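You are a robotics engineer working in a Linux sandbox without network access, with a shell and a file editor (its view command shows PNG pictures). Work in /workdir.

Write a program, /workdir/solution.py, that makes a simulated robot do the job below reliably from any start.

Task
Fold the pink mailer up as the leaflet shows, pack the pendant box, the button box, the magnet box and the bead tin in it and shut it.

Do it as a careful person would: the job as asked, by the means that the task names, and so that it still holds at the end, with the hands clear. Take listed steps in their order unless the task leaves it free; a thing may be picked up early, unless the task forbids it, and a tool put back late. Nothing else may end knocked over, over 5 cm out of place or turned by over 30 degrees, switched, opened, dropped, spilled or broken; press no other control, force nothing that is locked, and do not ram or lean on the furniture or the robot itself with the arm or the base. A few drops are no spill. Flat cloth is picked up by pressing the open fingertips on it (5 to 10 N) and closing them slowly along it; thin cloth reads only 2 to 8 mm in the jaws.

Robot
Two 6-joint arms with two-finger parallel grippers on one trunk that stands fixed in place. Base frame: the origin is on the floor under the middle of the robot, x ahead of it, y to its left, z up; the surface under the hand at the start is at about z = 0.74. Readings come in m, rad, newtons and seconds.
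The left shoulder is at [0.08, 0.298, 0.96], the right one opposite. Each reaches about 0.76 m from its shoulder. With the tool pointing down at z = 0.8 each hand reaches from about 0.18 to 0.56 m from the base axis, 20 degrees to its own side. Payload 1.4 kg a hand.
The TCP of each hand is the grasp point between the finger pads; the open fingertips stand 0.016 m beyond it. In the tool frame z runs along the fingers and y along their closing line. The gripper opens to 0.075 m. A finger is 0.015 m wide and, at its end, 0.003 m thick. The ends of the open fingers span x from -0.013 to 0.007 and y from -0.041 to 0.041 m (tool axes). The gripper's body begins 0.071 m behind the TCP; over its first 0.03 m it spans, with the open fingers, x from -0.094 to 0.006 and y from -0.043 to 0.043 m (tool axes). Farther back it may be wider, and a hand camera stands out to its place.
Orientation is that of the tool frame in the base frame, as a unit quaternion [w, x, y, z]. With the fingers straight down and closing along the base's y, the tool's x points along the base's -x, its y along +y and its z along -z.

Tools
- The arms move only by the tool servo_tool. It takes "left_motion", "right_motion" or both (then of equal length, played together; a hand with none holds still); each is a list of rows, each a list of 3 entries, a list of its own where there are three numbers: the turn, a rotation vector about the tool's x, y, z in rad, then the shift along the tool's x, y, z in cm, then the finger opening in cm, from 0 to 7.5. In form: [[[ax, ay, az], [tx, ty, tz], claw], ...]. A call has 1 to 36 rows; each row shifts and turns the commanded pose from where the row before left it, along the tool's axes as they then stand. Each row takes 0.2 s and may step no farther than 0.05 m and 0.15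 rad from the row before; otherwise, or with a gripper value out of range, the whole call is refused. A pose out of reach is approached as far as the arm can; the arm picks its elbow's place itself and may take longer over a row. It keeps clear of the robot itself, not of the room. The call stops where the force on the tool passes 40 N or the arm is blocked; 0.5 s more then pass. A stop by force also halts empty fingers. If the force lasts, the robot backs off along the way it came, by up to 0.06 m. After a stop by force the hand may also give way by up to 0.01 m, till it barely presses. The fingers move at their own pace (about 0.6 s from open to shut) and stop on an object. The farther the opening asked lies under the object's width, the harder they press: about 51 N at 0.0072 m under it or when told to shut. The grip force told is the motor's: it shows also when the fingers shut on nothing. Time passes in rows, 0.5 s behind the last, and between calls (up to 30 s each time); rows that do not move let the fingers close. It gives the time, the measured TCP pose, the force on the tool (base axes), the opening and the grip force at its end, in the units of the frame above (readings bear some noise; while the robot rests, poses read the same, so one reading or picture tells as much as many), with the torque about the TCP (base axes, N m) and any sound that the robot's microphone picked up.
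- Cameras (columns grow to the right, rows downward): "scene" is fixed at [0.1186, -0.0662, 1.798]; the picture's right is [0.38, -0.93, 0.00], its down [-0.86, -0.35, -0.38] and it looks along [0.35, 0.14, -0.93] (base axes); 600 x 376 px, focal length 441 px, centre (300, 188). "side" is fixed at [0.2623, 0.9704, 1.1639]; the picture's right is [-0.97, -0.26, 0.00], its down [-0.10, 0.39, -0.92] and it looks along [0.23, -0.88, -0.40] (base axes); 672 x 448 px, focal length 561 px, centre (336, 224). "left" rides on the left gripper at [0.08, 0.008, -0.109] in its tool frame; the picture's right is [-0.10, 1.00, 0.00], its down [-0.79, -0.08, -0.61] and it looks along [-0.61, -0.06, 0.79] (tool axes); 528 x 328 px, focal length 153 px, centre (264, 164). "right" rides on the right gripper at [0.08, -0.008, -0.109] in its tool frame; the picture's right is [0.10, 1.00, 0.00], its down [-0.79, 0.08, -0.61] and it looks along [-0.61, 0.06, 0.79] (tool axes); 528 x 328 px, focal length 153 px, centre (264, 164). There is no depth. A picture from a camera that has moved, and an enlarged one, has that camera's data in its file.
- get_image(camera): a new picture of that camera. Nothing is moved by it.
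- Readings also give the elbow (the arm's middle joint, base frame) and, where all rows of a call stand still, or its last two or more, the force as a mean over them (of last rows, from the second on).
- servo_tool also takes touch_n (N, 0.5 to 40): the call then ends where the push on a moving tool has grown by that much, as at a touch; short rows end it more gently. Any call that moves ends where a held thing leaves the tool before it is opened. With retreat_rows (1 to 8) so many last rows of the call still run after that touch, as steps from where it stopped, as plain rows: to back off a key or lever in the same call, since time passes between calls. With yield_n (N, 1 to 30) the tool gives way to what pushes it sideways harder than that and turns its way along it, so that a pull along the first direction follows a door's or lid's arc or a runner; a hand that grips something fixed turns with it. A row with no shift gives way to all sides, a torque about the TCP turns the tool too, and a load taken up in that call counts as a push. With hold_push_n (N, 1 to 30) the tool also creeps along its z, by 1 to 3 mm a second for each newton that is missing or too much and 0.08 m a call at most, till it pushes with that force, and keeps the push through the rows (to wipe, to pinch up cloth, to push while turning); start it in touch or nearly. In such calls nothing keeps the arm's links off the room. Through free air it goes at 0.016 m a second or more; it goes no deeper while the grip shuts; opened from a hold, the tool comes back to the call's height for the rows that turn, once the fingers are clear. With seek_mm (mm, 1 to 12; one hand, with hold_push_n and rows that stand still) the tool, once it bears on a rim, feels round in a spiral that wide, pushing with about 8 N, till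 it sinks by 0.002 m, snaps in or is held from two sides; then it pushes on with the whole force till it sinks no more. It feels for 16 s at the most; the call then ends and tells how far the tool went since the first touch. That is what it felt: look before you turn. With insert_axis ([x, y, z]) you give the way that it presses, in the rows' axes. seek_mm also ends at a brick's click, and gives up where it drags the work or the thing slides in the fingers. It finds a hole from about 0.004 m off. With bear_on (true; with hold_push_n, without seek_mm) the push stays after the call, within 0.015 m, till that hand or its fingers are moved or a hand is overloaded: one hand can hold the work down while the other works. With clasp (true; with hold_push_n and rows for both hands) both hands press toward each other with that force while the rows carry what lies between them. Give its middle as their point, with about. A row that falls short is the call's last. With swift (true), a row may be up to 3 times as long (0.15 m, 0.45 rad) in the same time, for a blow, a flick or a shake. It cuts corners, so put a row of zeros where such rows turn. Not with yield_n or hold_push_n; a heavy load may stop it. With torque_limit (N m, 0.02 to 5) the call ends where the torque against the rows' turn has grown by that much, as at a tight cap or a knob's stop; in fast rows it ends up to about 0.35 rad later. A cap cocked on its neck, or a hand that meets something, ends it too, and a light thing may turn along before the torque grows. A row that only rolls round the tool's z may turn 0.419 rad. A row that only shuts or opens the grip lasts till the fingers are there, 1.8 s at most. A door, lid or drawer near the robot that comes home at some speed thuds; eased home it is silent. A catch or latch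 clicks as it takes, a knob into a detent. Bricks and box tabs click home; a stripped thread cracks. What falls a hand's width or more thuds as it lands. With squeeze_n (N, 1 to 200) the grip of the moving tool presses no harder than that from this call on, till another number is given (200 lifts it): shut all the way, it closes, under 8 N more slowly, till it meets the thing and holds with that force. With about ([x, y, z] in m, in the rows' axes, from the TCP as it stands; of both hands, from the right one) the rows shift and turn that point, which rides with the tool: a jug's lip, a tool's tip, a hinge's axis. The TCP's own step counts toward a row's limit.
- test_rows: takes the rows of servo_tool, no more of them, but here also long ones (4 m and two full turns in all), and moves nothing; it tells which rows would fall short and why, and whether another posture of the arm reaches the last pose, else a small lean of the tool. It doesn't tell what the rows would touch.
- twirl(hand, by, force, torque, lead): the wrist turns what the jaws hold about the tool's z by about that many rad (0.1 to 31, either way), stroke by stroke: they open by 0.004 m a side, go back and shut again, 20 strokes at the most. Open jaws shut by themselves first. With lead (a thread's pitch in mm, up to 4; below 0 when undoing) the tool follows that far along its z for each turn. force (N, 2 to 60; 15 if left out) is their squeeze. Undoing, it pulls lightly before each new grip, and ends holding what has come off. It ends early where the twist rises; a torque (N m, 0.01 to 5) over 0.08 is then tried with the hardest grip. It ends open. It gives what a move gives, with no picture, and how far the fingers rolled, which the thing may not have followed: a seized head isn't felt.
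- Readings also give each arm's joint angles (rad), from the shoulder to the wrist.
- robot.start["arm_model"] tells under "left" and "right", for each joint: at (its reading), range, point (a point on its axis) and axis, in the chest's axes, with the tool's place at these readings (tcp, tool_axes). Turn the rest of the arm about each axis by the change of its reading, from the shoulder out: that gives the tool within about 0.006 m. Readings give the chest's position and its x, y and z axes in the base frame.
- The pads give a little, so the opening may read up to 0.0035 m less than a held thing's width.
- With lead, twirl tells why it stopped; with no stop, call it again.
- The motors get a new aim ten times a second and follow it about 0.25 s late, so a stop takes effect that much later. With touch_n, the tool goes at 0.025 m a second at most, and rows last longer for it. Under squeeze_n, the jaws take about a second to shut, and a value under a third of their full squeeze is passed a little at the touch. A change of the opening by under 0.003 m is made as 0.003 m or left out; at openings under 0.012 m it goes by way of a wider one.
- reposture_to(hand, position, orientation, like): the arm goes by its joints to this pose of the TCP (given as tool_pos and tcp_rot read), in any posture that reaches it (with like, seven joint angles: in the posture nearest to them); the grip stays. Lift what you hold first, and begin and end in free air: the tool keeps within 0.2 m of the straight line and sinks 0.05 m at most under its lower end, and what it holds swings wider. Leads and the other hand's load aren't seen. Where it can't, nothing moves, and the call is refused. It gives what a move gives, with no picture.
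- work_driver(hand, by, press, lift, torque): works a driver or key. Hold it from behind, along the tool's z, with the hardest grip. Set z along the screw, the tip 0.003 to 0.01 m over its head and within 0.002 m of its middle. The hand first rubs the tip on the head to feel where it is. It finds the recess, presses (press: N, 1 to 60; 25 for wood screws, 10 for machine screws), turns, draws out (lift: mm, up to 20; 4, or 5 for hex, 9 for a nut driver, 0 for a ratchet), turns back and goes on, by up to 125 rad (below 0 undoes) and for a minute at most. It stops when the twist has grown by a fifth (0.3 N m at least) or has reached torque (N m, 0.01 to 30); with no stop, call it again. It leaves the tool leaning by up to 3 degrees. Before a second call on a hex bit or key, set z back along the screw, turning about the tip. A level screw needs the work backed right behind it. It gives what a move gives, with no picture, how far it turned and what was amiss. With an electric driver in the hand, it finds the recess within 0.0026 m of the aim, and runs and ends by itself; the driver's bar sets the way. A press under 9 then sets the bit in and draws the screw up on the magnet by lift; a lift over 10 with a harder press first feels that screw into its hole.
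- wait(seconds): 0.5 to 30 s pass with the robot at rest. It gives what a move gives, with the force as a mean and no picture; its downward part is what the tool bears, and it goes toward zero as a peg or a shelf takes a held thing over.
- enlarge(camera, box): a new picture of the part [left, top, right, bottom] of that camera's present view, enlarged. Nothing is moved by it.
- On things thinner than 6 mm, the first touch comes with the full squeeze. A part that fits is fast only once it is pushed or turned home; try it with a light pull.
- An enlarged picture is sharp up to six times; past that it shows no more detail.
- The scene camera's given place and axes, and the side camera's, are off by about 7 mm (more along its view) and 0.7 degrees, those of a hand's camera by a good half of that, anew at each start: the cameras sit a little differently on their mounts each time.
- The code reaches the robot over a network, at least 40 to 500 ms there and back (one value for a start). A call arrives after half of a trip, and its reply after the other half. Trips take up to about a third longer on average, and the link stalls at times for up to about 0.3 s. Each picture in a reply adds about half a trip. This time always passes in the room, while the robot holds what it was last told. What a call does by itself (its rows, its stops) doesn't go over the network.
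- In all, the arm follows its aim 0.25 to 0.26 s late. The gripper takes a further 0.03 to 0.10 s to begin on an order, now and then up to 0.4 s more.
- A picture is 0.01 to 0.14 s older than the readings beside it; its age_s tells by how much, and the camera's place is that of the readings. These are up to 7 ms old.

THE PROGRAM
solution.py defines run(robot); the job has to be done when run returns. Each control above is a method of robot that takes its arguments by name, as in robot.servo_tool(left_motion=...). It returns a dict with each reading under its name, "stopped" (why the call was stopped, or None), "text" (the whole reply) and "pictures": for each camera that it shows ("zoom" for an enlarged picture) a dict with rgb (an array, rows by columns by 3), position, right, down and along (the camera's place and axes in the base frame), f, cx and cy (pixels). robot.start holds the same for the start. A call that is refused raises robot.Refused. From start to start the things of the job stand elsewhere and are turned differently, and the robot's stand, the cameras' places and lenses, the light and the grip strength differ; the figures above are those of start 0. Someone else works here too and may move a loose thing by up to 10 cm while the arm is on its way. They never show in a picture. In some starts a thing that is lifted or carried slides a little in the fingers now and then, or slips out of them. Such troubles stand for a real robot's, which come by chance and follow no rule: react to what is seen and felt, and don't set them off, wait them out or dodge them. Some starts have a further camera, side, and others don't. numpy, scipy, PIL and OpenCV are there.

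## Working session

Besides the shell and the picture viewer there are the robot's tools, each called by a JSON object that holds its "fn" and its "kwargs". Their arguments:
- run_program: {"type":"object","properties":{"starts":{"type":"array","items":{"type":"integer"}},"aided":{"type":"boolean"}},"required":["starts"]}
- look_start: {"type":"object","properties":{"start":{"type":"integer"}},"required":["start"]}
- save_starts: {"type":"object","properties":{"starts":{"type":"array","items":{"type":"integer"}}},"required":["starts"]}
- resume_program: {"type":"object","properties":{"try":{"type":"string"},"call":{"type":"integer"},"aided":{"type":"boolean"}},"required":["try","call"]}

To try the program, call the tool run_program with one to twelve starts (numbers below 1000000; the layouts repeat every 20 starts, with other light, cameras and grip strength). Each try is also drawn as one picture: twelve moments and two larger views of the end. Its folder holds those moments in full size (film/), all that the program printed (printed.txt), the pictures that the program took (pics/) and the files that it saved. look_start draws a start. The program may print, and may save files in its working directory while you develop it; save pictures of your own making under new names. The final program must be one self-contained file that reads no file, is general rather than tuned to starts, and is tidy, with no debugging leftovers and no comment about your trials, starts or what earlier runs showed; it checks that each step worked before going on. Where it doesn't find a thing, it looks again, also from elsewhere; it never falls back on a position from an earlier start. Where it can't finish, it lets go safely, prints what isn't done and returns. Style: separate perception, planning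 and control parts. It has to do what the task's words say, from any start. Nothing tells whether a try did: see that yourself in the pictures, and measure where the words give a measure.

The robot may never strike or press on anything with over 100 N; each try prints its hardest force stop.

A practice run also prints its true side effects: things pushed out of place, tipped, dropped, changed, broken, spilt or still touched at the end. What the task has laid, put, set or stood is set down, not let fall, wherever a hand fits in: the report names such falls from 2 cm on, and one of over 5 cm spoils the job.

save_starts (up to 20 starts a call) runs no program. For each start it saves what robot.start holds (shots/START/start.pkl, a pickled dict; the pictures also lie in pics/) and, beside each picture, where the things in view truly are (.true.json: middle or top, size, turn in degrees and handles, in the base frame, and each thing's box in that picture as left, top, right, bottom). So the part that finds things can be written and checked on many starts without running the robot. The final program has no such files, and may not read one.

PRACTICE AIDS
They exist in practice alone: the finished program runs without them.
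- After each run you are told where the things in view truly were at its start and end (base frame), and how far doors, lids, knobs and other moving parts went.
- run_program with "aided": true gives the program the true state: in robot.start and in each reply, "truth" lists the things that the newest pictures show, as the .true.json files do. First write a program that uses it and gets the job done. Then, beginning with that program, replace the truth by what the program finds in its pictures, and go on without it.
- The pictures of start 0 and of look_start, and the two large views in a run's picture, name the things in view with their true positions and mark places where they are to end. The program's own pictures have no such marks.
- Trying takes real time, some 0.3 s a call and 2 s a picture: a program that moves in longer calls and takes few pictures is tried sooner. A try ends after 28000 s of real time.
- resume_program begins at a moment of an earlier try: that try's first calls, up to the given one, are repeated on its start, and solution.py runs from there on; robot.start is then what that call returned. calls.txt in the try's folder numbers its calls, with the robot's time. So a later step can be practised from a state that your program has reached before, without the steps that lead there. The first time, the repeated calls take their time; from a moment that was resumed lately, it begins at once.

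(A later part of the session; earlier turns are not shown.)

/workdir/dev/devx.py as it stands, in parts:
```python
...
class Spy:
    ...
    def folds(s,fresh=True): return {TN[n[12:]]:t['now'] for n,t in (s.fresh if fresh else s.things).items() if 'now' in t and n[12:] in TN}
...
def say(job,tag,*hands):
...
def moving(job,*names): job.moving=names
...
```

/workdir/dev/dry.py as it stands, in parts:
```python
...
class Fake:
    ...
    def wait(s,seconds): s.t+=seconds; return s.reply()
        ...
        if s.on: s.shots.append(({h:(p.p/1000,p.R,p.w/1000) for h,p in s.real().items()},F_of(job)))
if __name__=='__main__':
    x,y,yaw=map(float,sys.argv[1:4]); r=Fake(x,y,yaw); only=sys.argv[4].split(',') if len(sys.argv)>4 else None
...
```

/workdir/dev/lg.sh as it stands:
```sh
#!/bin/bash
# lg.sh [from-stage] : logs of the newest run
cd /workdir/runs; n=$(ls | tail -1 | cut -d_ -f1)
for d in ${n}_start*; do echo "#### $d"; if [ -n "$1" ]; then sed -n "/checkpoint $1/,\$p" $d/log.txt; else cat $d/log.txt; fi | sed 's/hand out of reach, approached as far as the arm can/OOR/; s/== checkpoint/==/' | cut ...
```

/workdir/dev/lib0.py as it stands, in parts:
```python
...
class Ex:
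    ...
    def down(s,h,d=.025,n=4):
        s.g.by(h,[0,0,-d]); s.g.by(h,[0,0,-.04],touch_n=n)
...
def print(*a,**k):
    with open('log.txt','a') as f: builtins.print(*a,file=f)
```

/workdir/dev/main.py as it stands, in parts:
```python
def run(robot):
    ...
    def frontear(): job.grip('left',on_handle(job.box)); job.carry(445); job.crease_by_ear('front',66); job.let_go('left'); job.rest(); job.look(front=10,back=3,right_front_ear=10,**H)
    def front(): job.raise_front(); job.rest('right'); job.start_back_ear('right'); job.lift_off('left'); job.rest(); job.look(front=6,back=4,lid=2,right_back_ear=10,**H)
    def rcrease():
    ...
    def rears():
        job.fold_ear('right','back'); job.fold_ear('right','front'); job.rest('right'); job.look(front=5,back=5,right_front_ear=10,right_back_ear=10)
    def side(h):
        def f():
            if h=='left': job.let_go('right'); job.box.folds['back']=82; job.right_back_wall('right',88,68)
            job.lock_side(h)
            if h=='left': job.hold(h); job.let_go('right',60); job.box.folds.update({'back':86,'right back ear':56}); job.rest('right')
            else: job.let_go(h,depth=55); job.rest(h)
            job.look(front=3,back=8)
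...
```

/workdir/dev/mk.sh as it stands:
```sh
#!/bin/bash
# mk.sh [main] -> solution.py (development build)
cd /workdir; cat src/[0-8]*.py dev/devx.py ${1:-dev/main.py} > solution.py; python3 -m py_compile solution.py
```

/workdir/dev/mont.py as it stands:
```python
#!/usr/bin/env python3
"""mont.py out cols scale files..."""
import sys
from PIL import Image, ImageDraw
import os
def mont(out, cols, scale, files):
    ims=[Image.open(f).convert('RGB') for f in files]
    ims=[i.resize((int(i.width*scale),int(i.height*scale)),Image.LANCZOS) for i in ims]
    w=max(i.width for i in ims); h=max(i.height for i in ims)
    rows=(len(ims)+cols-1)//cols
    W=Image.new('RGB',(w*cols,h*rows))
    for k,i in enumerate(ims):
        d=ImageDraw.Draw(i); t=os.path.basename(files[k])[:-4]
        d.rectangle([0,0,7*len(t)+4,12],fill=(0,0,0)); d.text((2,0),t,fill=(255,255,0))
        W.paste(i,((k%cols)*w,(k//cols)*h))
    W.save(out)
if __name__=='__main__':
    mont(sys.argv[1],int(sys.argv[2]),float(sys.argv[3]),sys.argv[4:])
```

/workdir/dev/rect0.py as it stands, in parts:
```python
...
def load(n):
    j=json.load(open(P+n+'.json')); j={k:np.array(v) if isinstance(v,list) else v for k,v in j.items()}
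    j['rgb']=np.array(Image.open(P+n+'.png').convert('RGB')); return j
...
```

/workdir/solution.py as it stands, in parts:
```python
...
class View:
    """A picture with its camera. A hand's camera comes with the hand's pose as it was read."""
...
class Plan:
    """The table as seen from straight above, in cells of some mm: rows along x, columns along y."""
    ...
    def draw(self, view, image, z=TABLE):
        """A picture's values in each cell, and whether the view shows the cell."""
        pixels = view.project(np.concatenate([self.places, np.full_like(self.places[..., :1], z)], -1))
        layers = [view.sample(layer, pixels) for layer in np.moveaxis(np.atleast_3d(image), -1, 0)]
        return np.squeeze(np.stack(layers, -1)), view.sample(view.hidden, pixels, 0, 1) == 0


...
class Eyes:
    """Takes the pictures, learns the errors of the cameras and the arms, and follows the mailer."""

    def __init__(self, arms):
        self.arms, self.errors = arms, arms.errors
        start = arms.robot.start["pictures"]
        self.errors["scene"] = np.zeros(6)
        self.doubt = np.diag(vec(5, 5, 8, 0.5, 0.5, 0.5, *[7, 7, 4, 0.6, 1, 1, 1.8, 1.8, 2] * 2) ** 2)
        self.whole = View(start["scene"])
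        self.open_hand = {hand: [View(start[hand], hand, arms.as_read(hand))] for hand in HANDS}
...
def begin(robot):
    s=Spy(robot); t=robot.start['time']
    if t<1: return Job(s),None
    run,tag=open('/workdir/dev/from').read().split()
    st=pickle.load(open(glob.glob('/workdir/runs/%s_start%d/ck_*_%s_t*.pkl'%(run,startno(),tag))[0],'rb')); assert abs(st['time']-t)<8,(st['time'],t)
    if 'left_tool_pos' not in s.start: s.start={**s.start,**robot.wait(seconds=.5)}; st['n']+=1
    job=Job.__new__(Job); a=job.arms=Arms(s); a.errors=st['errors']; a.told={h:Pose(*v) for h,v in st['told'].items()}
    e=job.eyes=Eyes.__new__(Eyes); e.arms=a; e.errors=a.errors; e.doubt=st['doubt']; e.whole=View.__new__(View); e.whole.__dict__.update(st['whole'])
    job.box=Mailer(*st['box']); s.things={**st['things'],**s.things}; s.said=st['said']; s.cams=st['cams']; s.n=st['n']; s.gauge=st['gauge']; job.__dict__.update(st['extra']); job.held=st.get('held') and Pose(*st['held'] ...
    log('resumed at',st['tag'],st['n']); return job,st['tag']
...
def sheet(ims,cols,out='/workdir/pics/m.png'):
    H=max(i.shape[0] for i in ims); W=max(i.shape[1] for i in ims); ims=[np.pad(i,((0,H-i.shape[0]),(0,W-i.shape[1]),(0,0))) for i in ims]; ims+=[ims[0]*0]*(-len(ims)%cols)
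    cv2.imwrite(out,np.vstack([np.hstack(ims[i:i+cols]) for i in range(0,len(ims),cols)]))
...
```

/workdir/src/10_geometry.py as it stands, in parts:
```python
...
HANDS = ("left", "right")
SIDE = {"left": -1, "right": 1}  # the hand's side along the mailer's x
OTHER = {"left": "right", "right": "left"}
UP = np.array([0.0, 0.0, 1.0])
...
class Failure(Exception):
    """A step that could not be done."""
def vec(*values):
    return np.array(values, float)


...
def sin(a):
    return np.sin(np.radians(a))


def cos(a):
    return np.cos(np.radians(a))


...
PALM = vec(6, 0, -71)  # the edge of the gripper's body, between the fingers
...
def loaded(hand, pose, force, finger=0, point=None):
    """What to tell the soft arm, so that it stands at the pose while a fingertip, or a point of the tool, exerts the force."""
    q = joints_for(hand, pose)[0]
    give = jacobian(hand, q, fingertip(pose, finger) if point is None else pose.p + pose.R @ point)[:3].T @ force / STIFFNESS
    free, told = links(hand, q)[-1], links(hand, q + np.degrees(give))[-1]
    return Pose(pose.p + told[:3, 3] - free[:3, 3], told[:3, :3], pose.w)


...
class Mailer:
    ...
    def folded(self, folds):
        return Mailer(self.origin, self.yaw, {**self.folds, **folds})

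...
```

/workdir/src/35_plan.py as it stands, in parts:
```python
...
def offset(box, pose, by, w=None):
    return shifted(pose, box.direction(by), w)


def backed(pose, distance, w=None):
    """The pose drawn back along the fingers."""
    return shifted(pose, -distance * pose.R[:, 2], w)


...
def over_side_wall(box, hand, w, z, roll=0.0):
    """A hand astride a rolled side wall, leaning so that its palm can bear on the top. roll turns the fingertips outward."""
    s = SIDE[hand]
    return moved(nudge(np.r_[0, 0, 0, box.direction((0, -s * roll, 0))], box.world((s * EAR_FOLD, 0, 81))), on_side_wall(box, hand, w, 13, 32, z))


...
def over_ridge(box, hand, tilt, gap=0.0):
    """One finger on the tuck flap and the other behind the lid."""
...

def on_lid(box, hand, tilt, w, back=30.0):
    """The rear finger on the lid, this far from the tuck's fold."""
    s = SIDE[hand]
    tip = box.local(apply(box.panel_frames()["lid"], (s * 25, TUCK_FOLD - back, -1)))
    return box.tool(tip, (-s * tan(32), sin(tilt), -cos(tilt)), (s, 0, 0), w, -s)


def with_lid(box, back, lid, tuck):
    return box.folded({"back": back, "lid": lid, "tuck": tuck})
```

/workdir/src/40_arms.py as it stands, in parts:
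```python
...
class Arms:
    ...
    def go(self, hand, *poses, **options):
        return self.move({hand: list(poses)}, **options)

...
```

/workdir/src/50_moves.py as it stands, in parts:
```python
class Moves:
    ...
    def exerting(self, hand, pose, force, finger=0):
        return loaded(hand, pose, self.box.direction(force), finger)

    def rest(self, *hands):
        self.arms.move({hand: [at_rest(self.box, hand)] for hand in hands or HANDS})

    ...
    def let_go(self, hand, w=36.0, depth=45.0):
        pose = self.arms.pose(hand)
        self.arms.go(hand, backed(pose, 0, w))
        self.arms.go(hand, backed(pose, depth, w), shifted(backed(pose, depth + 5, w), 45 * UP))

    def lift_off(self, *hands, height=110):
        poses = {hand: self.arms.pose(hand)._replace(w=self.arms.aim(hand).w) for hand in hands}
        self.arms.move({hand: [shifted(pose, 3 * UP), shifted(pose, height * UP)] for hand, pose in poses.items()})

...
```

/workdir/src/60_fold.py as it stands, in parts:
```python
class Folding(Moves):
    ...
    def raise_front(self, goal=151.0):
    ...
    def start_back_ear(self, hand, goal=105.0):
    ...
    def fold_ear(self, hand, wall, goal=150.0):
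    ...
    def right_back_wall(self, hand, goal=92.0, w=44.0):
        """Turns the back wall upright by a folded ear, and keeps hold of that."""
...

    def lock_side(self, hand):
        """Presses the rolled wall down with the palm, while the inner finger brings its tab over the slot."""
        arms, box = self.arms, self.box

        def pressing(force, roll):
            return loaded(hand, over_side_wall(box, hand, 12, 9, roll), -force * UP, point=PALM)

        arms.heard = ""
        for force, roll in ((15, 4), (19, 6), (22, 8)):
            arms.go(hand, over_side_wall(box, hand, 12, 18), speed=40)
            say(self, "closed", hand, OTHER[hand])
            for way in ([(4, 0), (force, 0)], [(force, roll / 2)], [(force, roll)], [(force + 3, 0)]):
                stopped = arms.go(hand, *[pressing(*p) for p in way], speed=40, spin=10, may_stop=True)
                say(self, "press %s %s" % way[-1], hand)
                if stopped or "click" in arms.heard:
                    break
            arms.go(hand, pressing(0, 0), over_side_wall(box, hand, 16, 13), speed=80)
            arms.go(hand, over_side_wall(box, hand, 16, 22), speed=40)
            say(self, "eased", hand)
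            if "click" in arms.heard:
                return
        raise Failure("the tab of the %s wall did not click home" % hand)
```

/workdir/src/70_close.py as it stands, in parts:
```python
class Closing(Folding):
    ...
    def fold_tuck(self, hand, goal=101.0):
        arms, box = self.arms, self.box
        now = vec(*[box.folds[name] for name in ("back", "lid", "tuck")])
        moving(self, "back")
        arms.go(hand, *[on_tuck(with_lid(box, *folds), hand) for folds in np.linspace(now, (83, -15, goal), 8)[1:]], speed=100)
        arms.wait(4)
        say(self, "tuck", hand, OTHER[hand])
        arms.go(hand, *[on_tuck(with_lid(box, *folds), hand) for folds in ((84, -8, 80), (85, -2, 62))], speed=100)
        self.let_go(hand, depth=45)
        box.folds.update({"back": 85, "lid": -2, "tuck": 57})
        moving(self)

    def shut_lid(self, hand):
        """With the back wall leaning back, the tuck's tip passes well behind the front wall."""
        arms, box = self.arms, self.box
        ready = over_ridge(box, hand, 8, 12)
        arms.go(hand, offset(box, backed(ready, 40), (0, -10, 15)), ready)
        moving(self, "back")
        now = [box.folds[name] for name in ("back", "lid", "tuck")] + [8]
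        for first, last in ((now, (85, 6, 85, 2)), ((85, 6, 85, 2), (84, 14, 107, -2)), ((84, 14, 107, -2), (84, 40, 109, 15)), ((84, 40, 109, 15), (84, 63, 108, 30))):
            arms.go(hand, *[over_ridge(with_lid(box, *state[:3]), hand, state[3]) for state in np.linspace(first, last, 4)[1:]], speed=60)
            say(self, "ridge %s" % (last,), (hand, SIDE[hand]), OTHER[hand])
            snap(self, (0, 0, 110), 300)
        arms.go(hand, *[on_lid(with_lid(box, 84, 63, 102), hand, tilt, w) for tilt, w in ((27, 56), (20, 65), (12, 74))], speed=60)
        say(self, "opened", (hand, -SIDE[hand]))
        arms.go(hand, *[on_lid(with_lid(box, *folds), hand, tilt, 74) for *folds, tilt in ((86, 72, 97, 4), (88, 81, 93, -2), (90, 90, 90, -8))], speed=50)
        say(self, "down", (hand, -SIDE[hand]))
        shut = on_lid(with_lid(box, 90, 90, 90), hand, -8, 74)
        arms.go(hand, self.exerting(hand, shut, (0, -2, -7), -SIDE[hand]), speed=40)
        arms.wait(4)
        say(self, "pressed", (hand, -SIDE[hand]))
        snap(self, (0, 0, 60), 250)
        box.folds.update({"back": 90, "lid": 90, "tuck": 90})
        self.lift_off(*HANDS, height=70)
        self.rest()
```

```bash
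cd /workdir && python3 - <<'E'
p='src/60_fold.py'; s=open(p).read()
a=s.index("    def lock_side(self, hand):")
s=s[:a]+'''    def lock_side(self, hand):
        """Squeezes the rolled wall lightly, which brings its tab over the slot, and presses it down with the palm."""
        arms, box = self.arms, self.box

        def pressing(force, roll, w=0.0):
            return loaded(hand, over_side_wall(box, hand, w, 9, roll), -force * UP, point=PALM)

        arms.heard = ""
        for squeeze, roll in ((5, 2), (8, 3), (3, 5)):
            arms.go(hand, over_side_wall(box, hand, 16, 18, roll), speed=40)
            arms.go(hand, over_side_wall(box, hand, 0, 18, roll), squeeze_n=squeeze, may_stop=True)
            arms.wait(0.5)
            say(self, "closed", hand, OTHER[hand])
            for force in (2, 8, 14, 19, 23):
                stopped = arms.go(hand, pressing(force, roll), speed=40, may_stop=True)
                say(self, "press %s" % force, hand)
                if stopped or "click" in arms.heard:
                    break
            arms.go(hand, pressing(0, 0), over_side_wall(box, hand, 16, 13), speed=80, squeeze_n=200)
            arms.go(hand, over_side_wall(box, hand, 16, 22), speed=40)
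            say(self, "eased", hand)
            if "click" in arms.heard:
                return
        raise Failure("the tab of the %s wall did not click home" % hand)
'''
open(p,'w').write(s)
p='dev/main.py'; s=open(p).read()
s=s.replace("def front(): job.raise_front(); job.rest('right'); job.start_back_ear('right');","def front(): job.raise_front();")
s=s.replace("            if h=='left': job.let_go('right'); job.box.folds['back']=82; job.right_back_wall('right',88,68)\n","")
s=s.replace("job.let_go('right',60); job.box.folds.update({'back':86,'right back ear':56}); job.rest('right')","job.let_go('right'); job.box.folds.update({'back':84}); job.rest('right')")
s=s.replace("job.fold_ear('right','back'); job.fold_ear('right','front')","job.start_back_ear('right'); job.fold_ear('right','back'); job.fold_ear('right','front')")
open(p,'w').write(s)
E
echo "050 llock" > dev/from; dev/mk.sh; python3 dev/dry.py 335 0 -90 rears,rside,rlock,pack,rwing,lwing,tuck,shut
```

```text
== rears t284
  !start_back_ear:1093 l LFE -2 f+@2/15; l LBE -2 f-@2/15; l LOW -5 f+@2/15; l LIW -5 f-@2/15
  !push_round:1083 r RLW 5 tool@9/9
  !fold_ear:1106 r RBE -1 f-@18/18
  !push_round:1083 r RFE 4 tool@6/8
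  !fold_ear:1110 r RFE 1 tool@2/8
  !push_round:1083 r FW 3 f+@11/11
== rside t324
  !hold:1121 l LFE -2 f+@2/2; l LBE -2 f+@2/2; l LOW -5 f+@2/2; l LIW -5 f-@2/2
  !grip:925 r RIW -2 f-@1/1
  !against_hold:1133 l LFE -7 f+@14/14; l LOW -9 f+@14/14
  !against_hold:1133 l LIW -9 f+@6/9; r RFE 4 f-@8/9; r RBE 1 f-@8/9
  !against_hold:1133 r RBE -4 f-@7/7; r RLW 5 f-@2/7; r RFE -4 f-@7/7
== rlock t351
  !lock_side:1194 l LFE -2 f+@1/1; l LBE -2 f-@1/1; l LOW -4 f+@1/1; l LIW -6 f-@1/1; r RBE 5 f+@1/1; r ROW 3 f-@1/1; r RIW 1 f+@1/1
  !lock_side:1195 r RFE -2 f+@1/1; r RBE -3 f+@1/1; r ROW -5 f-@1/1; r RIW -6 f+@1/1
== pack t363
  !hold:1121 l LFE -2 f+@2/2; l LBE -2 f+@2/2; l LOW -5 f+@2/2; l LIW -5 f-@2/2
== rwing t370
  !grip:925 l TF -2 f+@1/1
  !fold_wing:1229 r L 1 f-@11/11
  !fold_wing:1229 r TF 1 f-@4/8
== lwing t390
  !grip:924 l TF -2 f+@2/8
  !grip:925 r TF -2 f+@1/1
  !fold_wing:1229 l L 1 f+@11/11
== tuck t412
  !press_rim:1240 r TF -2 f+@2/11
  !press_rim:1242 l LFE 1 f-@2/4; l LOW -1 f-@2/4; l LIW 4 f-@2/4
== shut t429
time 456
```

{"fn": "resume_program", "kwargs": {"try": "050_start16", "call": 177, "aided": true}}

```text
start 16: the program ran to its end; ended at 569 s after 125 calls; force stops 0; side effects: none; picture: runs/053_start16/film.png
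truly, at the start (base frame, m): pink mailer middle [0.384, 0.004, 0.741], turned -94.0 degrees; pendant box middle [0.564, 0.199, 0.748], turned 64.0 degrees; pink mailer inside top [0.388, 0.003, 0.743], turned -94.0 degrees; button box middle [0.535, 0.317, 0.748], turned 130.0 degrees; magnet box middle [0.49, -0.245, 0.748], turned 169.0 degrees; bead tin middle [0.35, -0.351, 0.748], turned 58.0 degrees; pink mailer left inner wall middle [0.396, 0.208, 0.741], turned to 0.0 degrees (shut 90.0, open 0.0); pink mailer left wall top middle [0.394, 0.167, 0.741], turned to 0.0 degrees (shut 90.0, open 0.0); pink mailer right inner wall middle [0.371, -0.201, 0.741], turned to 0.0 degrees (shut 90.0, open 0.0); pink mailer left front ear middle [0.302, 0.112, 0.741], turned to -0.0 degrees (shut 90.0, open 0.0); pink mailer left outer wall middle [0.391, 0.125, 0.741], turned to -0.0 degrees (shut 90.0, open 0.0); pink mailer right wall top middle [0.374, -0.16, 0.741], turned to 0.0 degrees (shut 90.0, open 0.0)
truly, at the end (base frame, m): pink mailer middle [0.404, 0.005, 0.741], turned -90.0 degrees; pendant box middle [0.564, 0.199, 0.748], turned 64.0 degrees; pink mailer inside top [0.408, 0.005, 0.743], turned -90.0 degrees; button box middle [0.535, 0.317, 0.748], turned 130.0 degrees; magnet box middle [0.51, -0.248, 0.748], turned 168.0 degrees; bead tin middle [0.35, -0.351, 0.748], turned 58.0 degrees; pink mailer right wall top middle [0.403, -0.075, 0.819], turned to 82.1 degrees (shut 90.0, open 0.0); pink mailer left wall top middle [0.404, 0.085, 0.819], turned to 75.3 degrees (shut 90.0, open 0.0); pink mailer right lid wing middle [0.397, -0.066, 0.824], turned to 92.2 degrees (shut 90.0, open 0.0); pink mailer left lid wing middle [0.398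, 0.075, 0.824], turned to 94.2 degrees (shut 90.0, open 0.0); pink mailer right outer wall middle [0.403, -0.078, 0.78], turned to 89.7 degrees (shut 90.0, open 0.0); pink mailer left outer wall middle [0.404, 0.088, 0.78], turned to 89.8 degrees (shut 90.0, open 0.0); pink mailer right front ear middle [0.375, -0.075, 0.778], turned to 89.5 degrees (shut 90.0, open 0.0); pink mailer right inner wall middle [0.403, -0.071, 0.782], turned to 97.3 degrees (shut 90.0, open 0.0); pink mailer left front ear middle [0.376, 0.085, 0.778], turned to 89.5 degrees (shut 90.0, open 0.0); pink mailer left inner wall middle [0.404, 0.081, 0.783], turned to 104.0 degrees (shut 90.0, open 0.0)
truly, parts that move: pink mailer left inner wall turns from 90 (shut) to 0 (open) degrees: 0 at the start, 0 to 131.7 on the way, 104 at the end; pink mailer left wall top turns from 90 (shut) to 0 (open) degrees: 0 at the start, -1.3 to 80.2 on the way, 75.3 at the end; pink mailer right inner wall turns from 90 (shut) to 0 (open) degrees: 0 at the start, 0 to 138.7 on the way, 97.3 at the end; pink mailer left front ear turns from 90 (shut) to 0 (open) degrees: -0 at the start, -23.2 to 159.7 on the way, 89.5 at the end; pink mailer left outer wall turns from 90 (shut) to 0 (open) degrees: -0 at the start, -0.1 to 90.4 on the way, 89.8 at the end; pink mailer right wall top turns from 90 (shut) to 0 (open) degrees: 0 at the start, 0 to 83.9 on the way, 82.1 at the end; pink mailer left lid wing turns from 90 (shut) to 0 (open) degrees: 1 at the start, 0.4 to 162.9 on the way, 94.2 at the end; pink mailer right lid wing turns from 90 (shut) to 0 (open) degrees: -1 at the start, -1.1 to 160.4 on the way, 92.2 at the end
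```

```bash
cd /workdir && dev/lg.sh
```

```text
#### 053_start16
resumed at llock 177
== llock call 177 t334
180 t338 closed |l -77,16,21 lag -5,-3,-3 F 1,0,1 w9 |r 60,-53,45 lag -2,-3,0 F 0,2,-1 w2 |box 2,1,2 -1 t0 | LI=120 LT=60
181 t339 press 2 |l -77,16,17 lag -6,-6,-10 F -1,-5,17 w10 |box 2,1,2 -1 t0 | LI=110 LFE=90 LT=70
182 t340 press 8 |l -78,16,16 lag -10,-12,-14 F 0,-4,26 w10 |box 3,1,2 -1 t0 | LI=103 LT=77
   [183] heard: click
183 t342 press 14 |l -79,14,12 lag -12,-17,-16 F 0,-3,27 w10 |box 3,1,2 -1 t0 | LI=100 LT=80
185 t345 eased |l -79,13,21 lag -1,0,1 F 0,-1,-1 w16 |box 2,-1,2 -0 t0 | BW=88
187 t348 gripped |l -79,11,37 lag -1,1,1 F 1,-1,1 w9 |box 0,-3,2 -0 t0 | 
   see 193 (452,3,-90.3) sc 0.64 miss [ 2.2 -0.4] 0.4 FW=87/88 BW=87/88 LT=90/80 LI=90/101 RBE=0/-8 RT=7/1 RI=34/39
== rears call 193 t353
195 t361 pushed to 105 |r 75,17,17 lag -3,0,3 F 1,2,-1 |box 0,0,2 -1 t0 | RBE=97
196 t364 dwelt |r 75,16,17 lag -3,0,3 F 0,1,-1 |l -78,13,37 lag 1,1,1 F -1,0,0 w9 |box 0,0,2 -1 t0 | 
199 t373 pushed to 150 |r 50,34,19 lag -2,4,3 F 2,-2,1 |box -3,3,2 +0 t0 | RBE=142
202 t380 dwelt |r 53,30,14 lag -2,3,3 F 1,0,0 |l -80,14,37 lag 2,0,1 F -1,0,0 w9 |box -4,3,2 +0 t0 | RBE=134
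205 t388 pushed to 150 |r 52,-33,20 lag -2,-5,0 F 1,3,1 |box -6,3,2 +0 t0 | RFE=165 RBE=77 FW=90
208 t395 dwelt |r 51,-31,20 lag 0,-3,1 F 0,0,0 |l -81,13,37 lag 4,0,1 F -1,0,0 w9 |box -6,2,2 +0 t0 | RFE=158
   see 213 (454,8,-90.1) sc 0.71 miss [ 0.9 -0.5] 0.1 FW=89/90 BW=88/88 LT=90/79 LI=90/101 RFE=92/91 RBE=78/77 RT=7/1 RI=34/39
== rside call 213 t399
216 t408 gripped |r 204,-12,37 lag 0,0,-3 F 1,0,0 w2 |box -2,-2,2 -1 t0 | 
218 t415 outer creased |r 98,-14,134 lag -12,3,-2 F 4,1,3 w2 |l -79,11,38 lag 5,1,1 F -3,-3,1 w9 |box -3,-2,3 -2 t1 | RI=34
221 t420 let go |r 173,-25,185 lag 0,0,1 F -1,0,-2 w36 |box -4,-2,2 -1 t0 | LI=102 LT=79 LID=-0
223 t424 scoop |r 124,-12,41 lag 0,1,-3 F 0,0,1 w62 |l -79,11,37 lag 5,2,2 F -1,2,-1 w9 |box -3,-2,2 -1 t0 | RT=4 RO=74 RI=48 RFE=91 RBE=88
224 t428 scooped |r 77,7,63 lag -5,-3,0 F 5,0,1 w68 |l -78,10,37 lag 15,5,6 F -5,-1,-2 w9 |box -3,2,5 +2 t2 | RT=10 RI=76 RO=90 RBE=90
   [226] stopped in row 2 (right hand): the held thing left the tool; the commanded pose is now the measured one
   [227] stopped in row 3 (right hand): the held thing left the tool; the commanded pose is now the measured one
228 t435 rolled |r 72,16,28 lag 2,-2,-3 F 1,-1,4 w15 |l -80,12,38 lag 3,2,1 F 1,1,-2 w9 |box -4,0,2 +0 t0 | LI=103 RI=125 LT=77 RT=47
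== rlock call 228 t435
231 t438 closed |r 75,17,21 lag 7,-4,-3 F -1,-1,2 w9 |l -79,12,38 lag 2,2,1 F 0,0,-1 w9 |box -4,-1,2 +0 t1 | RI=122 RT=57
232 t440 press 2 |r 77,17,17 lag 7,-6,-10 F 0,-6,18 w9 |box -4,-1,2 +0 t1 | RI=118 RT=62
233 t441 press 8 |r 77,17,16 lag 11,-13,-15 F -1,-4,24 w9 |box -4,-1,2 +0 t1 | RI=111 RFE=90 RT=69
   [234] heard: click
234 t442 press 14 |r 78,15,13 lag 13,-18,-17 F -1,-4,27 w10 |box -4,-1,2 +0 t1 | RI=97 RT=83
236 t445 eased |r 79,13,20 lag 1,0,2 F -1,0,0 w16 |box -2,-1,3 +0 t0 | RI=96
   see 242 (453,10,-90.3) sc 0.65 miss [ 1.9 -0.9] 0.3 FW=89/90 BW=87/89 LID=2/-1 LT=90/77 LI=90/104 RBE=78/90 RT=90/84 RI=90/96
== pack call 242 t451
   see 250 (415,3,-90.0) sc 0.73 miss [ 0.7 -0.4] 0.1 BW=89/89 LT=90/76 LI=90/104 RBE=78/90 RT=90/84 RI=90/96
== rwing call 250 t461
252 t468 gripped |l -39,54,220 lag -1,0,0 F 0,1,0 w2 |box 0,-2,2 +0 t0 | BW=89
254 t474 wing 90 |r 76,9,131 lag -2,-1,3 F 1,1,1 w49 |l -39,51,219 lag -1,3,0 F -1,0,1 w2 |box 0,-9,2 -1 t0 | RW=84
255 t477 wing 163 |r 30,36,131 lag -2,2,3 F 2,-2,0 w18 |l -39,53,220 lag -1,1,0 F -1,1,1 w2 |box -2,-2,2 +0 t0 | RW=159
256 t482 dwelt |r 30,46,131 lag -1,1,3 F 1,0,1 w18 |box -2,-2,2 +0 t0 | 
== lwing call 257 t484
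259 t488 gripped |r 39,55,220 lag 1,-2,0 F 0,-1,0 w2 |box -1,-2,2 +0 t0 | RW=92
263 t497 wing 90 |l -77,8,132 lag 2,-1,2 F -2,3,0 w49 |r 38,52,220 lag 2,2,0 F 0,1,0 w2 |box 0,-9,2 +1 t0 | LW=85
264 t499 wing 163 |l -30,37,134 lag 1,1,1 F -1,-2,0 w18 |r 38,54,220 lag 2,-1,0 F 1,1,0 w2 |box 1,-3,2 +0 t0 | LW=163
265 t504 dwelt |l -29,45,134 lag 1,2,0 F -1,-2,0 w18 |box 1,-3,2 +0 t0 | 
   see 270 (413,4,-90.2) sc 0.76 miss [ 0.3 -1. ] 0.2 BW=90/90 LW=94/94 LT=90/76 LI=90/104 RBE=78/90 RW=94/92 RT=90/83 RI=90/96
== tuck call 270 t509
273 t517 rim |l -80,-22,79 lag -18,-10,-17 F -2,1,13 | LW=94
275 t526 tuck |r 36,53,183 lag 4,4,-5 F 4,-2,3 w2 |l -81,-21,78 lag -17,-11,-17 F -2,1,14 |box 0,2,2 +1 t0 | TK=98 LID=-14
   see 281 (415,4,-88.9) sc 0.59 miss [ 0.4 -1. ] -0.1 BW=87/89 TK=61/56 LT=90/75 LI=90/104 RBE=78/90 RT=90/83 RI=90/96
== shut call 281 t530
283 t538 ridge (85, 6, 85, 2) |r 26,11,184 lag -1,0,0 F 1,-1,2 w48 |l -82,-21,77 lag -17,-10,-16 F -1,1,13 | TK=83 LID=6
285 t539 ridge (84, 14, 107, -2) |r 25,1,161 lag 0,2,-2 F 1,-3,2 w48 |l -82,-21,77 lag -17,-10,-16 F -2,0,13 | TK=110 LID=11
287 t542 ridge (84, 40, 109, 15) |r 23,-27,127 lag 2,2,-1 F 1,0,6 w49 |l -82,-21,77 lag -17,-10,-16 F -1,1,13 | TK=115 LID=30
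289 t545 ridge (84, 63, 108, 30) |r 23,-38,90 lag 2,1,-1 F -1,0,2 w52 |l -82,-21,77 lag -17,-10,-16 F -2,1,13 | LID=56
291 t547 opened |r 23,9,121 lag 2,-6,-2 F 1,-1,1 w74 | TK=89 LID=48
292 t549 down |r 21,-7,87 lag 3,-11,-4 F 2,0,6 w74 | LID=85 TK=59
294 t555 pressed |r 23,-10,83 lag 13,-25,-8 F 1,2,12 w74 | TK=48
   see 301 (410,3,-90.3) sc 0.53 miss [0.6 0.2] 0.3 FW=91/91 BW=92/89 LID=91/53 TK=90/54 LT=90/75 LI=90/104 RBE=78/90 RT=90/82 RI=90/97
== end call 302 t566
```

```bash
cd /workdir && ls runs/053_start16/pics | tail -22 | tr '\n' ' '; python3 dev/mont.py pics/m.png 3 0.7 $(ls runs/053_start16/pics/*zoom*.png | tail -7 | head -5) $(ls runs/053_start16/pics/*zoom*.png | tail -1)
```

```text
327_left.json 327_left.png 328_right.json 328_right.png 331_zoom.json 331_zoom.png 333_zoom.json 333_zoom.png 335_zoom.json 335_zoom.png 337_zoom.json 337_zoom.png 343_zoom.json 343_zoom.png 347_zoom.json 347_zoom.png 348_left.json 348_left.png 349_right.json 349_right.png 350_zoom.json 350_zoom.png 
```

View /workdir/pics/m.png

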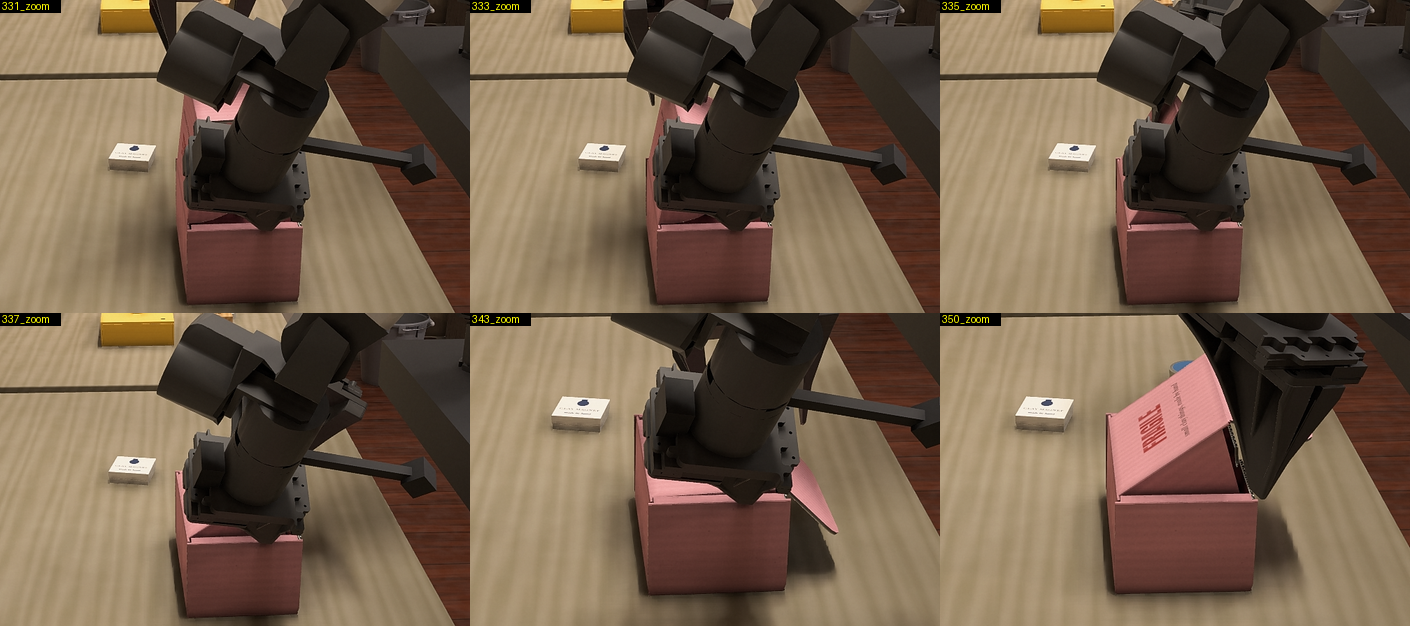

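```bash
cd /workdir && python3 - <<'E'
p='src/70_close.py'; s=open(p).read()
a=s.index("    def shut_lid(self, hand):")
s=s[:a]+'''    def shut_lid(self, hand):
        """Squeezes the tuck toward the lid till its tip has passed behind the front wall, then presses the lid down."""
        arms, box = self.arms, self.box
        ready = over_ridge(box, hand, 8, 12)
        arms.go(hand, offset(box, backed(ready, 40), (0, -10, 15)), ready)
        moving(self, "back")
        states = [(box.folds["lid"], box.folds["tuck"], 8), (2, 85, 2), (10, 107, -2), (36, 109, 15), (59, 108, 30)]
        for first, last in zip(states, states[1:]):
            arms.go(hand, *[over_ridge(with_lid(box, lid, tuck), hand, tilt) for lid, tuck, tilt in np.linspace(first, last, 4)[1:]], speed=60)
            say(self, "ridge %s" % (last,), (hand, SIDE[hand]), OTHER[hand])

        def pressing(lid, tilt, w, force):
            return self.exerting(hand, on_lid(with_lid(box, lid, 90), hand, tilt, w), force * vec(0, -cos(lid), -sin(lid)), -SIDE[hand])

        for state in ((62, 27, 56, 2), (66, 20, 65, 3), (70, 12, 74, 3), (77, 4, 74, 4), (84, -2, 74, 4), (90, -8, 74, 4), (90, -8, 74, 8)):
            arms.go(hand, pressing(*state), speed=50)
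            say(self, "down %s" % (state,), (hand, -SIDE[hand]))
        arms.wait(4)
        say(self, "pressed", (hand, -SIDE[hand]))
        box.folds.update({"lid": 90, "tuck": 90})
        self.lift_off(*HANDS, height=70)
        self.rest()
'''
s=s.replace('''now = vec(*[box.folds[name] for name in ("back", "lid", "tuck")])''','''now = box.folds["lid"], box.folds["tuck"]''')
s=s.replace("(83, -15, goal)","(-20, goal)").replace("((84, -8, 80), (85, -2, 62))","((-12, 80), (-5, 62))").replace('{"back": 85, "lid": -2, "tuck": 57}','{"lid": -3, "tuck": 57}')
open(p,'w').write(s)
p='src/35_plan.py'; s=open(p).read()
s=s.replace('''def with_lid(box, back, lid, tuck):
    return box.folded({"back": back, "lid": lid, "tuck": tuck})''','''def with_lid(box, lid, tuck):
    return box.folded({"back": 89, "lid": lid, "tuck": tuck})''').replace("w, back=30.0):","w, back=34.0):")
open(p,'w').write(s)
E
echo "053 shut" > dev/from; dev/mk.sh; python3 dev/dry.py 335 0 -90 tuck,shut
```

```text
== tuck t412
  !press_rim:1240 r TF -2 f+@2/11
  !press_rim:1242 l LFE 1 f-@2/4; l LOW -1 f-@2/4; l LIW 4 f-@2/4
== shut t429
  !shut_lid:1272 r FW 1 f+@2/2
time 459
```

{"fn": "resume_program", "kwargs": {"try": "053_start16", "call": 104, "aided": true}}

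```text
start 16: the program crashed; ended at 189 s after 0 calls; force stops 0; side effects: order box is still touched; order box right inner is still touched; picture: runs/054_start16/film.png
truly, at the start (base frame, m): pink mailer middle [0.384, 0.004, 0.741], turned -94.0 degrees; pendant box middle [0.564, 0.199, 0.748], turned 64.0 degrees; pink mailer inside top [0.388, 0.003, 0.743], turned -94.0 degrees; button box middle [0.535, 0.317, 0.748], turned 130.0 degrees; magnet box middle [0.49, -0.245, 0.748], turned 169.0 degrees; bead tin middle [0.35, -0.351, 0.748], turned 58.0 degrees; pink mailer left inner wall middle [0.396, 0.208, 0.741], turned to 0.0 degrees (shut 90.0, open 0.0); pink mailer left wall top middle [0.394, 0.167, 0.741], turned to 0.0 degrees (shut 90.0, open 0.0); pink mailer right inner wall middle [0.371, -0.201, 0.741], turned to 0.0 degrees (shut 90.0, open 0.0); pink mailer left front ear middle [0.302, 0.112, 0.741], turned to -0.0 degrees (shut 90.0, open 0.0); pink mailer left outer wall middle [0.391, 0.125, 0.741], turned to -0.0 degrees (shut 90.0, open 0.0); pink mailer right wall top middle [0.374, -0.16, 0.741], turned to 0.0 degrees (shut 90.0, open 0.0)
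truly, at the end (base frame, m): pink mailer middle [0.438, 0.003, 0.741], turned -90.0 degrees; pendant box middle [0.564, 0.199, 0.748], turned 64.0 degrees; pink mailer inside top [0.442, 0.002, 0.743], turned -90.0 degrees; button box middle [0.535, 0.317, 0.748], turned 130.0 degrees; magnet box middle [0.51, -0.248, 0.748], turned 168.0 degrees; bead tin middle [0.35, -0.351, 0.748], turned 58.0 degrees; pink mailer right inner wall middle [0.437, -0.197, 0.762], turned to 17.2 degrees (shut 90.0, open 0.0); pink mailer front wall middle [0.355, 0.003, 0.762], turned to 32.2 degrees (shut 90.0, open 0.0); pink mailer right wall top middle [0.437, -0.161, 0.742], turned to 13.1 degrees (shut 90.0, open 0.0); pink mailer back wall middle [0.494, 0.002, 0.78], turned to 83.8 degrees (shut 90.0, open 0.0); pink mailer left outer wall middle [0.439, 0.125, 0.742], turned to 0.1 degrees (shut 90.0, open 0.0); pink mailer left front ear middle [0.357, 0.106, 0.762], turned to 1.2 degrees (shut 90.0, open 0.0); pink mailer right outer wall middle [0.438, -0.12, 0.741], turned to -0.0 degrees (shut 90.0, open 0.0); pink mailer left back ear middle [0.499, 0.104, 0.778], turned to -12.4 degrees (shut 90.0, open 0.0); pink mailer right front ear middle [0.36, -0.098, 0.769], turned to 22.5 degrees (shut 90.0, open 0.0); pink mailer right back ear middle [0.496, -0.1, 0.778], turned to -7.6 degrees (shut 90.0, open 0.0)
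truly, parts that move: pink mailer left inner wall turns from 90 (shut) to 0 (open) degrees: 0 at the start, 0 to 79.1 on the way, 39.2 at the end; pink mailer left wall top turns from 90 (shut) to 0 (open) degrees: 0 at the start, -0.2 to 13.3 on the way, -0.1 at the end; pink mailer right inner wall turns from 90 (shut) to 0 (open) degrees: 0 at the start, 0 to 17.2 on the way, 17.2 at the end; pink mailer left front ear turns from 90 (shut) to 0 (open) degrees: -0 at the start, -0 to 1.4 on the way, 1.2 at the end; pink mailer left outer wall turns from 90 (shut) to 0 (open) degrees: -0 at the start, -0.3 to 5.9 on the way, 0.1 at the end; pink mailer right wall top turns from 90 (shut) to 0 (open) degrees: 0 at the start, 0 to 13.1 on the way, 13.1 at the end; pink mailer right outer wall turns from 90 (shut) to 0 (open) degrees: -0 at the start, -0.9 to 5.9 on the way, -0 at the end; pink mailer right front ear turns from 90 (shut) to 0 (open) degrees: -0 at the start, -1 to 43.7 on the way, 22.5 at the end
Traceback (most recent call last):
  File "solution.py", line 1411, in run
    job,at=begin(robot)
           ~~~~~^^^^^^^
  File "solution.py", line 1374, in begin
    st=pickle.load(open(glob.glob('/workdir/runs/%s_start%d/ck_*_%s_t*.pkl'%(run,startno(),tag))[0],'rb')); assert abs(st['time']-t)<8,(st['time'],t)
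                                                                                                                   ^^^^^^^^^^^^^^^^^^^
AssertionError: (530.3, 188.9)
```

{"fn": "resume_program", "kwargs": {"try": "053_start16", "call": 281, "aided": true}}

```text
start 16: the program ran to its end; ended at 569 s after 20 calls; force stops 0; side effects: none; picture: runs/055_start16/film.png
truly, at the start (base frame, m): pink mailer middle [0.384, 0.004, 0.741], turned -94.0 degrees; pendant box middle [0.564, 0.199, 0.748], turned 64.0 degrees; pink mailer inside top [0.388, 0.003, 0.743], turned -94.0 degrees; button box middle [0.535, 0.317, 0.748], turned 130.0 degrees; magnet box middle [0.49, -0.245, 0.748], turned 169.0 degrees; bead tin middle [0.35, -0.351, 0.748], turned 58.0 degrees; pink mailer left inner wall middle [0.396, 0.208, 0.741], turned to 0.0 degrees (shut 90.0, open 0.0); pink mailer left wall top middle [0.394, 0.167, 0.741], turned to 0.0 degrees (shut 90.0, open 0.0); pink mailer right inner wall middle [0.371, -0.201, 0.741], turned to 0.0 degrees (shut 90.0, open 0.0); pink mailer left front ear middle [0.302, 0.112, 0.741], turned to -0.0 degrees (shut 90.0, open 0.0); pink mailer left outer wall middle [0.391, 0.125, 0.741], turned to -0.0 degrees (shut 90.0, open 0.0); pink mailer right wall top middle [0.374, -0.16, 0.741], turned to 0.0 degrees (shut 90.0, open 0.0)
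truly, at the end (base frame, m): pendant box middle [0.564, 0.199, 0.748], turned 64.0 degrees; button box middle [0.535, 0.317, 0.748], turned 130.0 degrees; magnet box middle [0.51, -0.248, 0.748], turned 168.0 degrees; bead tin middle [0.35, -0.351, 0.748], turned 58.0 degrees; pink mailer right wall top middle [0.398, -0.079, 0.819], turned to 82.6 degrees (shut 90.0, open 0.0); pink mailer left wall top middle [0.403, 0.082, 0.819], turned to 75.3 degrees (shut 90.0, open 0.0); pink mailer right outer wall middle [0.398, -0.082, 0.78], turned to 89.7 degrees (shut 90.0, open 0.0); pink mailer right inner wall middle [0.398, -0.075, 0.782], turned to 96.8 degrees (shut 90.0, open 0.0); pink mailer right lid wing middle [0.401, -0.069, 0.788], turned to 92.2 degrees (shut 90.0, open 0.0); pink mailer left outer wall middle [0.403, 0.085, 0.78], turned to 89.8 degrees (shut 90.0, open 0.0); pink mailer left inner wall middle [0.403, 0.078, 0.783], turned to 104.0 degrees (shut 90.0, open 0.0); pink mailer left lid wing middle [0.405, 0.071, 0.788], turned to 94.2 degrees (shut 90.0, open 0.0); pink mailer left back ear middle [0.431, 0.081, 0.778], turned to 89.5 degrees (shut 90.0, open 0.0); pink mailer lid middle [0.401, 0.002, 0.816], turned to 91.5 degrees (shut 90.0, open 0.0); pink mailer tuck flap middle [0.352, 0.003, 0.779], turned to 88.2 degrees (shut 90.0, open 0.0); pink mailer front wall middle [0.349, 0.003, 0.78], turned to 89.3 degrees (shut 90.0, open 0.0)
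truly, parts that move: pink mailer left inner wall turns from 90 (shut) to 0 (open) degrees: 0 at the start, 0 to 122.9 on the way, 104 at the end; pink mailer left wall top turns from 90 (shut) to 0 (open) degrees: 0 at the start, 0 to 80.2 on the way, 75.3 at the end; pink mailer right inner wall turns from 90 (shut) to 0 (open) degrees: 0 at the start, 0 to 138.7 on the way, 96.8 at the end; pink mailer left front ear turns from 90 (shut) to 0 (open) degrees: -0 at the start, -0 to 90.1 on the way, 89.5 at the end; pink mailer left outer wall turns from 90 (shut) to 0 (open) degrees: -0 at the start, -0 to 90.3 on the way, 89.8 at the end; pink mailer right wall top turns from 90 (shut) to 0 (open) degrees: 0 at the start, 0 to 83.2 on the way, 82.6 at the end; pink mailer left back ear turns from 90 (shut) to 0 (open) degrees: 89.9 at the start, 89.4 to 90 on the way, 89.5 at the end; pink mailer right front ear turns from 90 (shut) to 0 (open) degrees: -2 at the start, -3 to 164.7 on the way, 89.5 at the end
```

```bash
cd /workdir && dev/lg.sh
```

```text
#### 055_start16
resumed at shut 281
== shut call 281 t532
283 t536 ridge (2, 85, 2) |r 26,7,184 lag -1,-2,0 F 2,-2,1 w48 |l -82,-21,77 lag -16,-11,-16 F 0,1,12 | TK=80 LID=7
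284 t538 ridge (10, 107, -2) |r 25,-5,160 lag 0,0,-1 F 1,-1,4 w48 |l -82,-21,77 lag -16,-11,-16 F 0,1,12 | TK=104 LID=15
285 t540 ridge (36, 109, 15) |r 23,-29,128 lag 3,-4,-4 F 1,2,4 w48 |l -82,-21,77 lag -16,-11,-16 F -1,-1,13 | TK=115 LID=30
286 t542 ridge (59, 108, 30) |r 23,-42,89 lag 2,-4,-3 F 1,-1,3 w55 |l -82,-21,77 lag -16,-11,-16 F -1,0,13 | LID=54
287 t544 down (62, 27, 56, 2) |r 23,1,114 lag 6,-12,-8 F -1,0,2 w57 |box 1,-2,1 -1 t0 | TK=110 LID=56
288 t545 down (66, 20, 65, 3) |r 23,-2,110 lag 8,-16,-10 F -2,3,2 w66 |box 1,-3,1 -1 t0 | LID=60
289 t547 down (70, 12, 74, 3) |r 25,-6,103 lag 6,-12,-5 F 1,1,2 w75 |box 3,-5,1 -2 t0 | LT=75 TK=106 LID=67
290 t548 down (77, 4, 74, 4) |r 26,-12,94 lag 6,-10,-3 F 0,0,2 w75 |box 4,-8,1 -3 t0 | TK=100 LID=78
291 t549 down (84, -2, 74, 4) |r 26,-13,86 lag 5,-7,-2 F 1,0,2 w75 |box 4,-8,1 -3 t0 | LID=86 TK=94
292 t550 down (90, -8, 74, 4) |r 26,-13,81 lag 4,-4,-2 F 1,-1,4 w74 |box 4,-8,1 -3 t0 | LID=92 TK=88
293 t551 down (90, -8, 74, 8) |r 27,-13,80 lag 8,-8,-6 F -1,1,8 w74 |box 4,-8,1 -3 t0 | 
294 t556 pressed |r 27,-13,80 lag 8,-8,-6 F -1,1,8 w74 |box 4,-8,1 -3 t0 | 
   see 300 (408,-0,-91.6) sc 0.73 miss [ 0.2 -0.4] -0.3 FW=88/89 BW=92/89 LID=86/92 LT=90/75 LI=90/104 RBE=78/90 RT=90/83 RI=90/97
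== end call 301 t566
```

```bash
cd /workdir
cat > dev/maps.py <<'E'
import os,sys; os.environ['DRY']='1'; sys.path[:0]=['/workdir','/workdir/dev']
import pickle,json,glob
from solution import *
def start(n):
    d=pickle.load(open(f'/workdir/shots/{n}/start.pkl','rb')); T={}
    for f in glob.glob(f'/workdir/shots/{n}/pics/*.true.json'):
        for t in json.load(open(f))['things']: T[t['name']]=t
    return d,T
if __name__=='__main__':
    ims=[]
    for n in map(int,sys.argv[1:]):
        d,T=start(n); v=View(d['pictures']['scene']); P=Plan(4.0); img,sh=P.draw(v,v.rgb)
        img=np.ascontiguousarray(img[::-1,::-1,::-1].astype(np.uint8))
        def px(x,y): return (int(img.shape[1]-(y+700)/4),int(img.shape[0]-(x+50)/4))
        for x in (200,400,600,800): cv2.line(img,px(x,-690),px(x,-650),(0,255,255),1); cv2.line(img,px(x,740),px(x,700),(0,255,255),1)
        for y in (-400,0,400): cv2.line(img,px(-40,y),px(0,y),(0,255,255),1)
        for k in('pendant box','button box','magnet box','bead tin'):
            if k in T: c=np.array(T[k]['centre'])*1000; cv2.circle(img,px(*c[:2]),11,(0,255,0),1)
        cv2.putText(img,str(n),(5,20),0,.6,(0,255,255),2); ims.append(img)
    sheet(ims,4)
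E
python3 dev/maps.py 0 1 2 3 4 5 6 7 8 9 10 11 12 13 14 15 16 17 18 19; python3 - <<'E'
import sys; sys.path[:0]=['/workdir/dev']
from maps import *
for n in range(20):
    d,T=start(n); o='%2d '%n
    for k in('pink mailer','pendant box','button box','magnet box','bead tin'):
        o+='| %4.0f %4.0f %4.0f '%(T[k]['centre'][0]*1000,T[k]['centre'][1]*1000,T[k].get('yaw',0)) if k in T else '|      ---       '
    print(o, [k for k in T if not k.startswith('pink') and k not in('pendant box','button box','magnet box','bead tin')])
print(T['pendant box'],T['bead tin'])
E
```

```text
 0 |  404  180  -75 |  603  420    7 |  437  498  -37 |  436 -228 -112 |  577  -66    3  []
 1 |  315   96  -98 |  278  519  160 |  452  287  -60 |  390 -192  -57 |  259 -237   36  []
 2 |  497  -66  -36 |  348  298   89 |  456  280  -98 |  321 -323  168 |  549 -307  -94  []
 3 |  353  -19  -69 |  447  404 -177 |  418  262   -9 |  533 -173  -53 |  320 -257 -112  []
 4 |  469  158  146 |  276  398  -75 |  514  508   72 |  318 -232  157 |  479 -243 -100  []
 5 |  423  -32  -96 |  632  160  -98 |  475  319 -107 |  453 -412 -133 |  314 -251  121  []
 6 |  338   -9  -88 |  331  310  -82 |  439  269   50 |  295 -321   90 |  217 -218  -86  []
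 7 |  403   99  -94 |  417  489    4 |  310  318   43 |  502 -240 -103 |  289  -89 -152  []
 8 |  408    5 -100 |  561  236   86 |  403  330   65 |  493 -251   35 |  327 -318  131  []
 9 |  355   94  -88 |  263  366 -143 |  464  319 -152 |  356 -230 -170 |  523 -250  -69  []
10 |  457  -12  -69 |  395  279  -52 |  541  277 -139 |  673 -220  -70 |  489 -350  -11  []
11 |  252   54  -68 |  299  359  -22 |  454  330    1 |  379 -221   41 |  541 -109  -10  []
12 |  329   74  -65 |  312  400   89 |  467  423 -103 |  450 -215   64 |  278 -217   68  []
13 |  336   67  -98 |  504  339   22 |  289  355   61 |  396 -234  -17 |  308 -262 -115  []
14 |  445  113  -73 |  557  443 -139 |  466  389 -119 |  689 -107  -15 |  463 -260   -7  []
15 |  400   29  -57 |  395  248 -146 |  416  346   17 |  648 -179  -94 |  695 -277  -45  []
16 |  384    4  -94 |  564  199   64 |  535  317  130 |  490 -245  169 |  350 -351   58  []
17 |  389   -4 -101 |  340  407  157 |  312  204  -66 |  411 -385  -68 |  518 -250   23  []
18 |  432  127  -76 |  351  499  153 |  630  367   38 |  322 -225  149 |  361  -76   33  []
19 |  479   53  123 |  289  254   78 |  438  367   40 |  379 -226  -54 |  279 -307  -95  []
{'name': 'pendant box', 'centre': [0.289, 0.254, 0.748], 'size': [0.064, 0.046, 0.016], 'yaw': 78.0, 'tilt': 0, 'foot_top_z': [0.74, 0.755], 'box': [284, 80, 316, 106]} {'name': 'bead tin', 'centre': [0.279, -0.307, 0.748], 'size': [0.048, 0.048, 0.016], 'yaw': -95.0, 'tilt': 0, 'foot_top_z': [0.74, 0.756], 'box': [53, 99, 83, 121]}
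```

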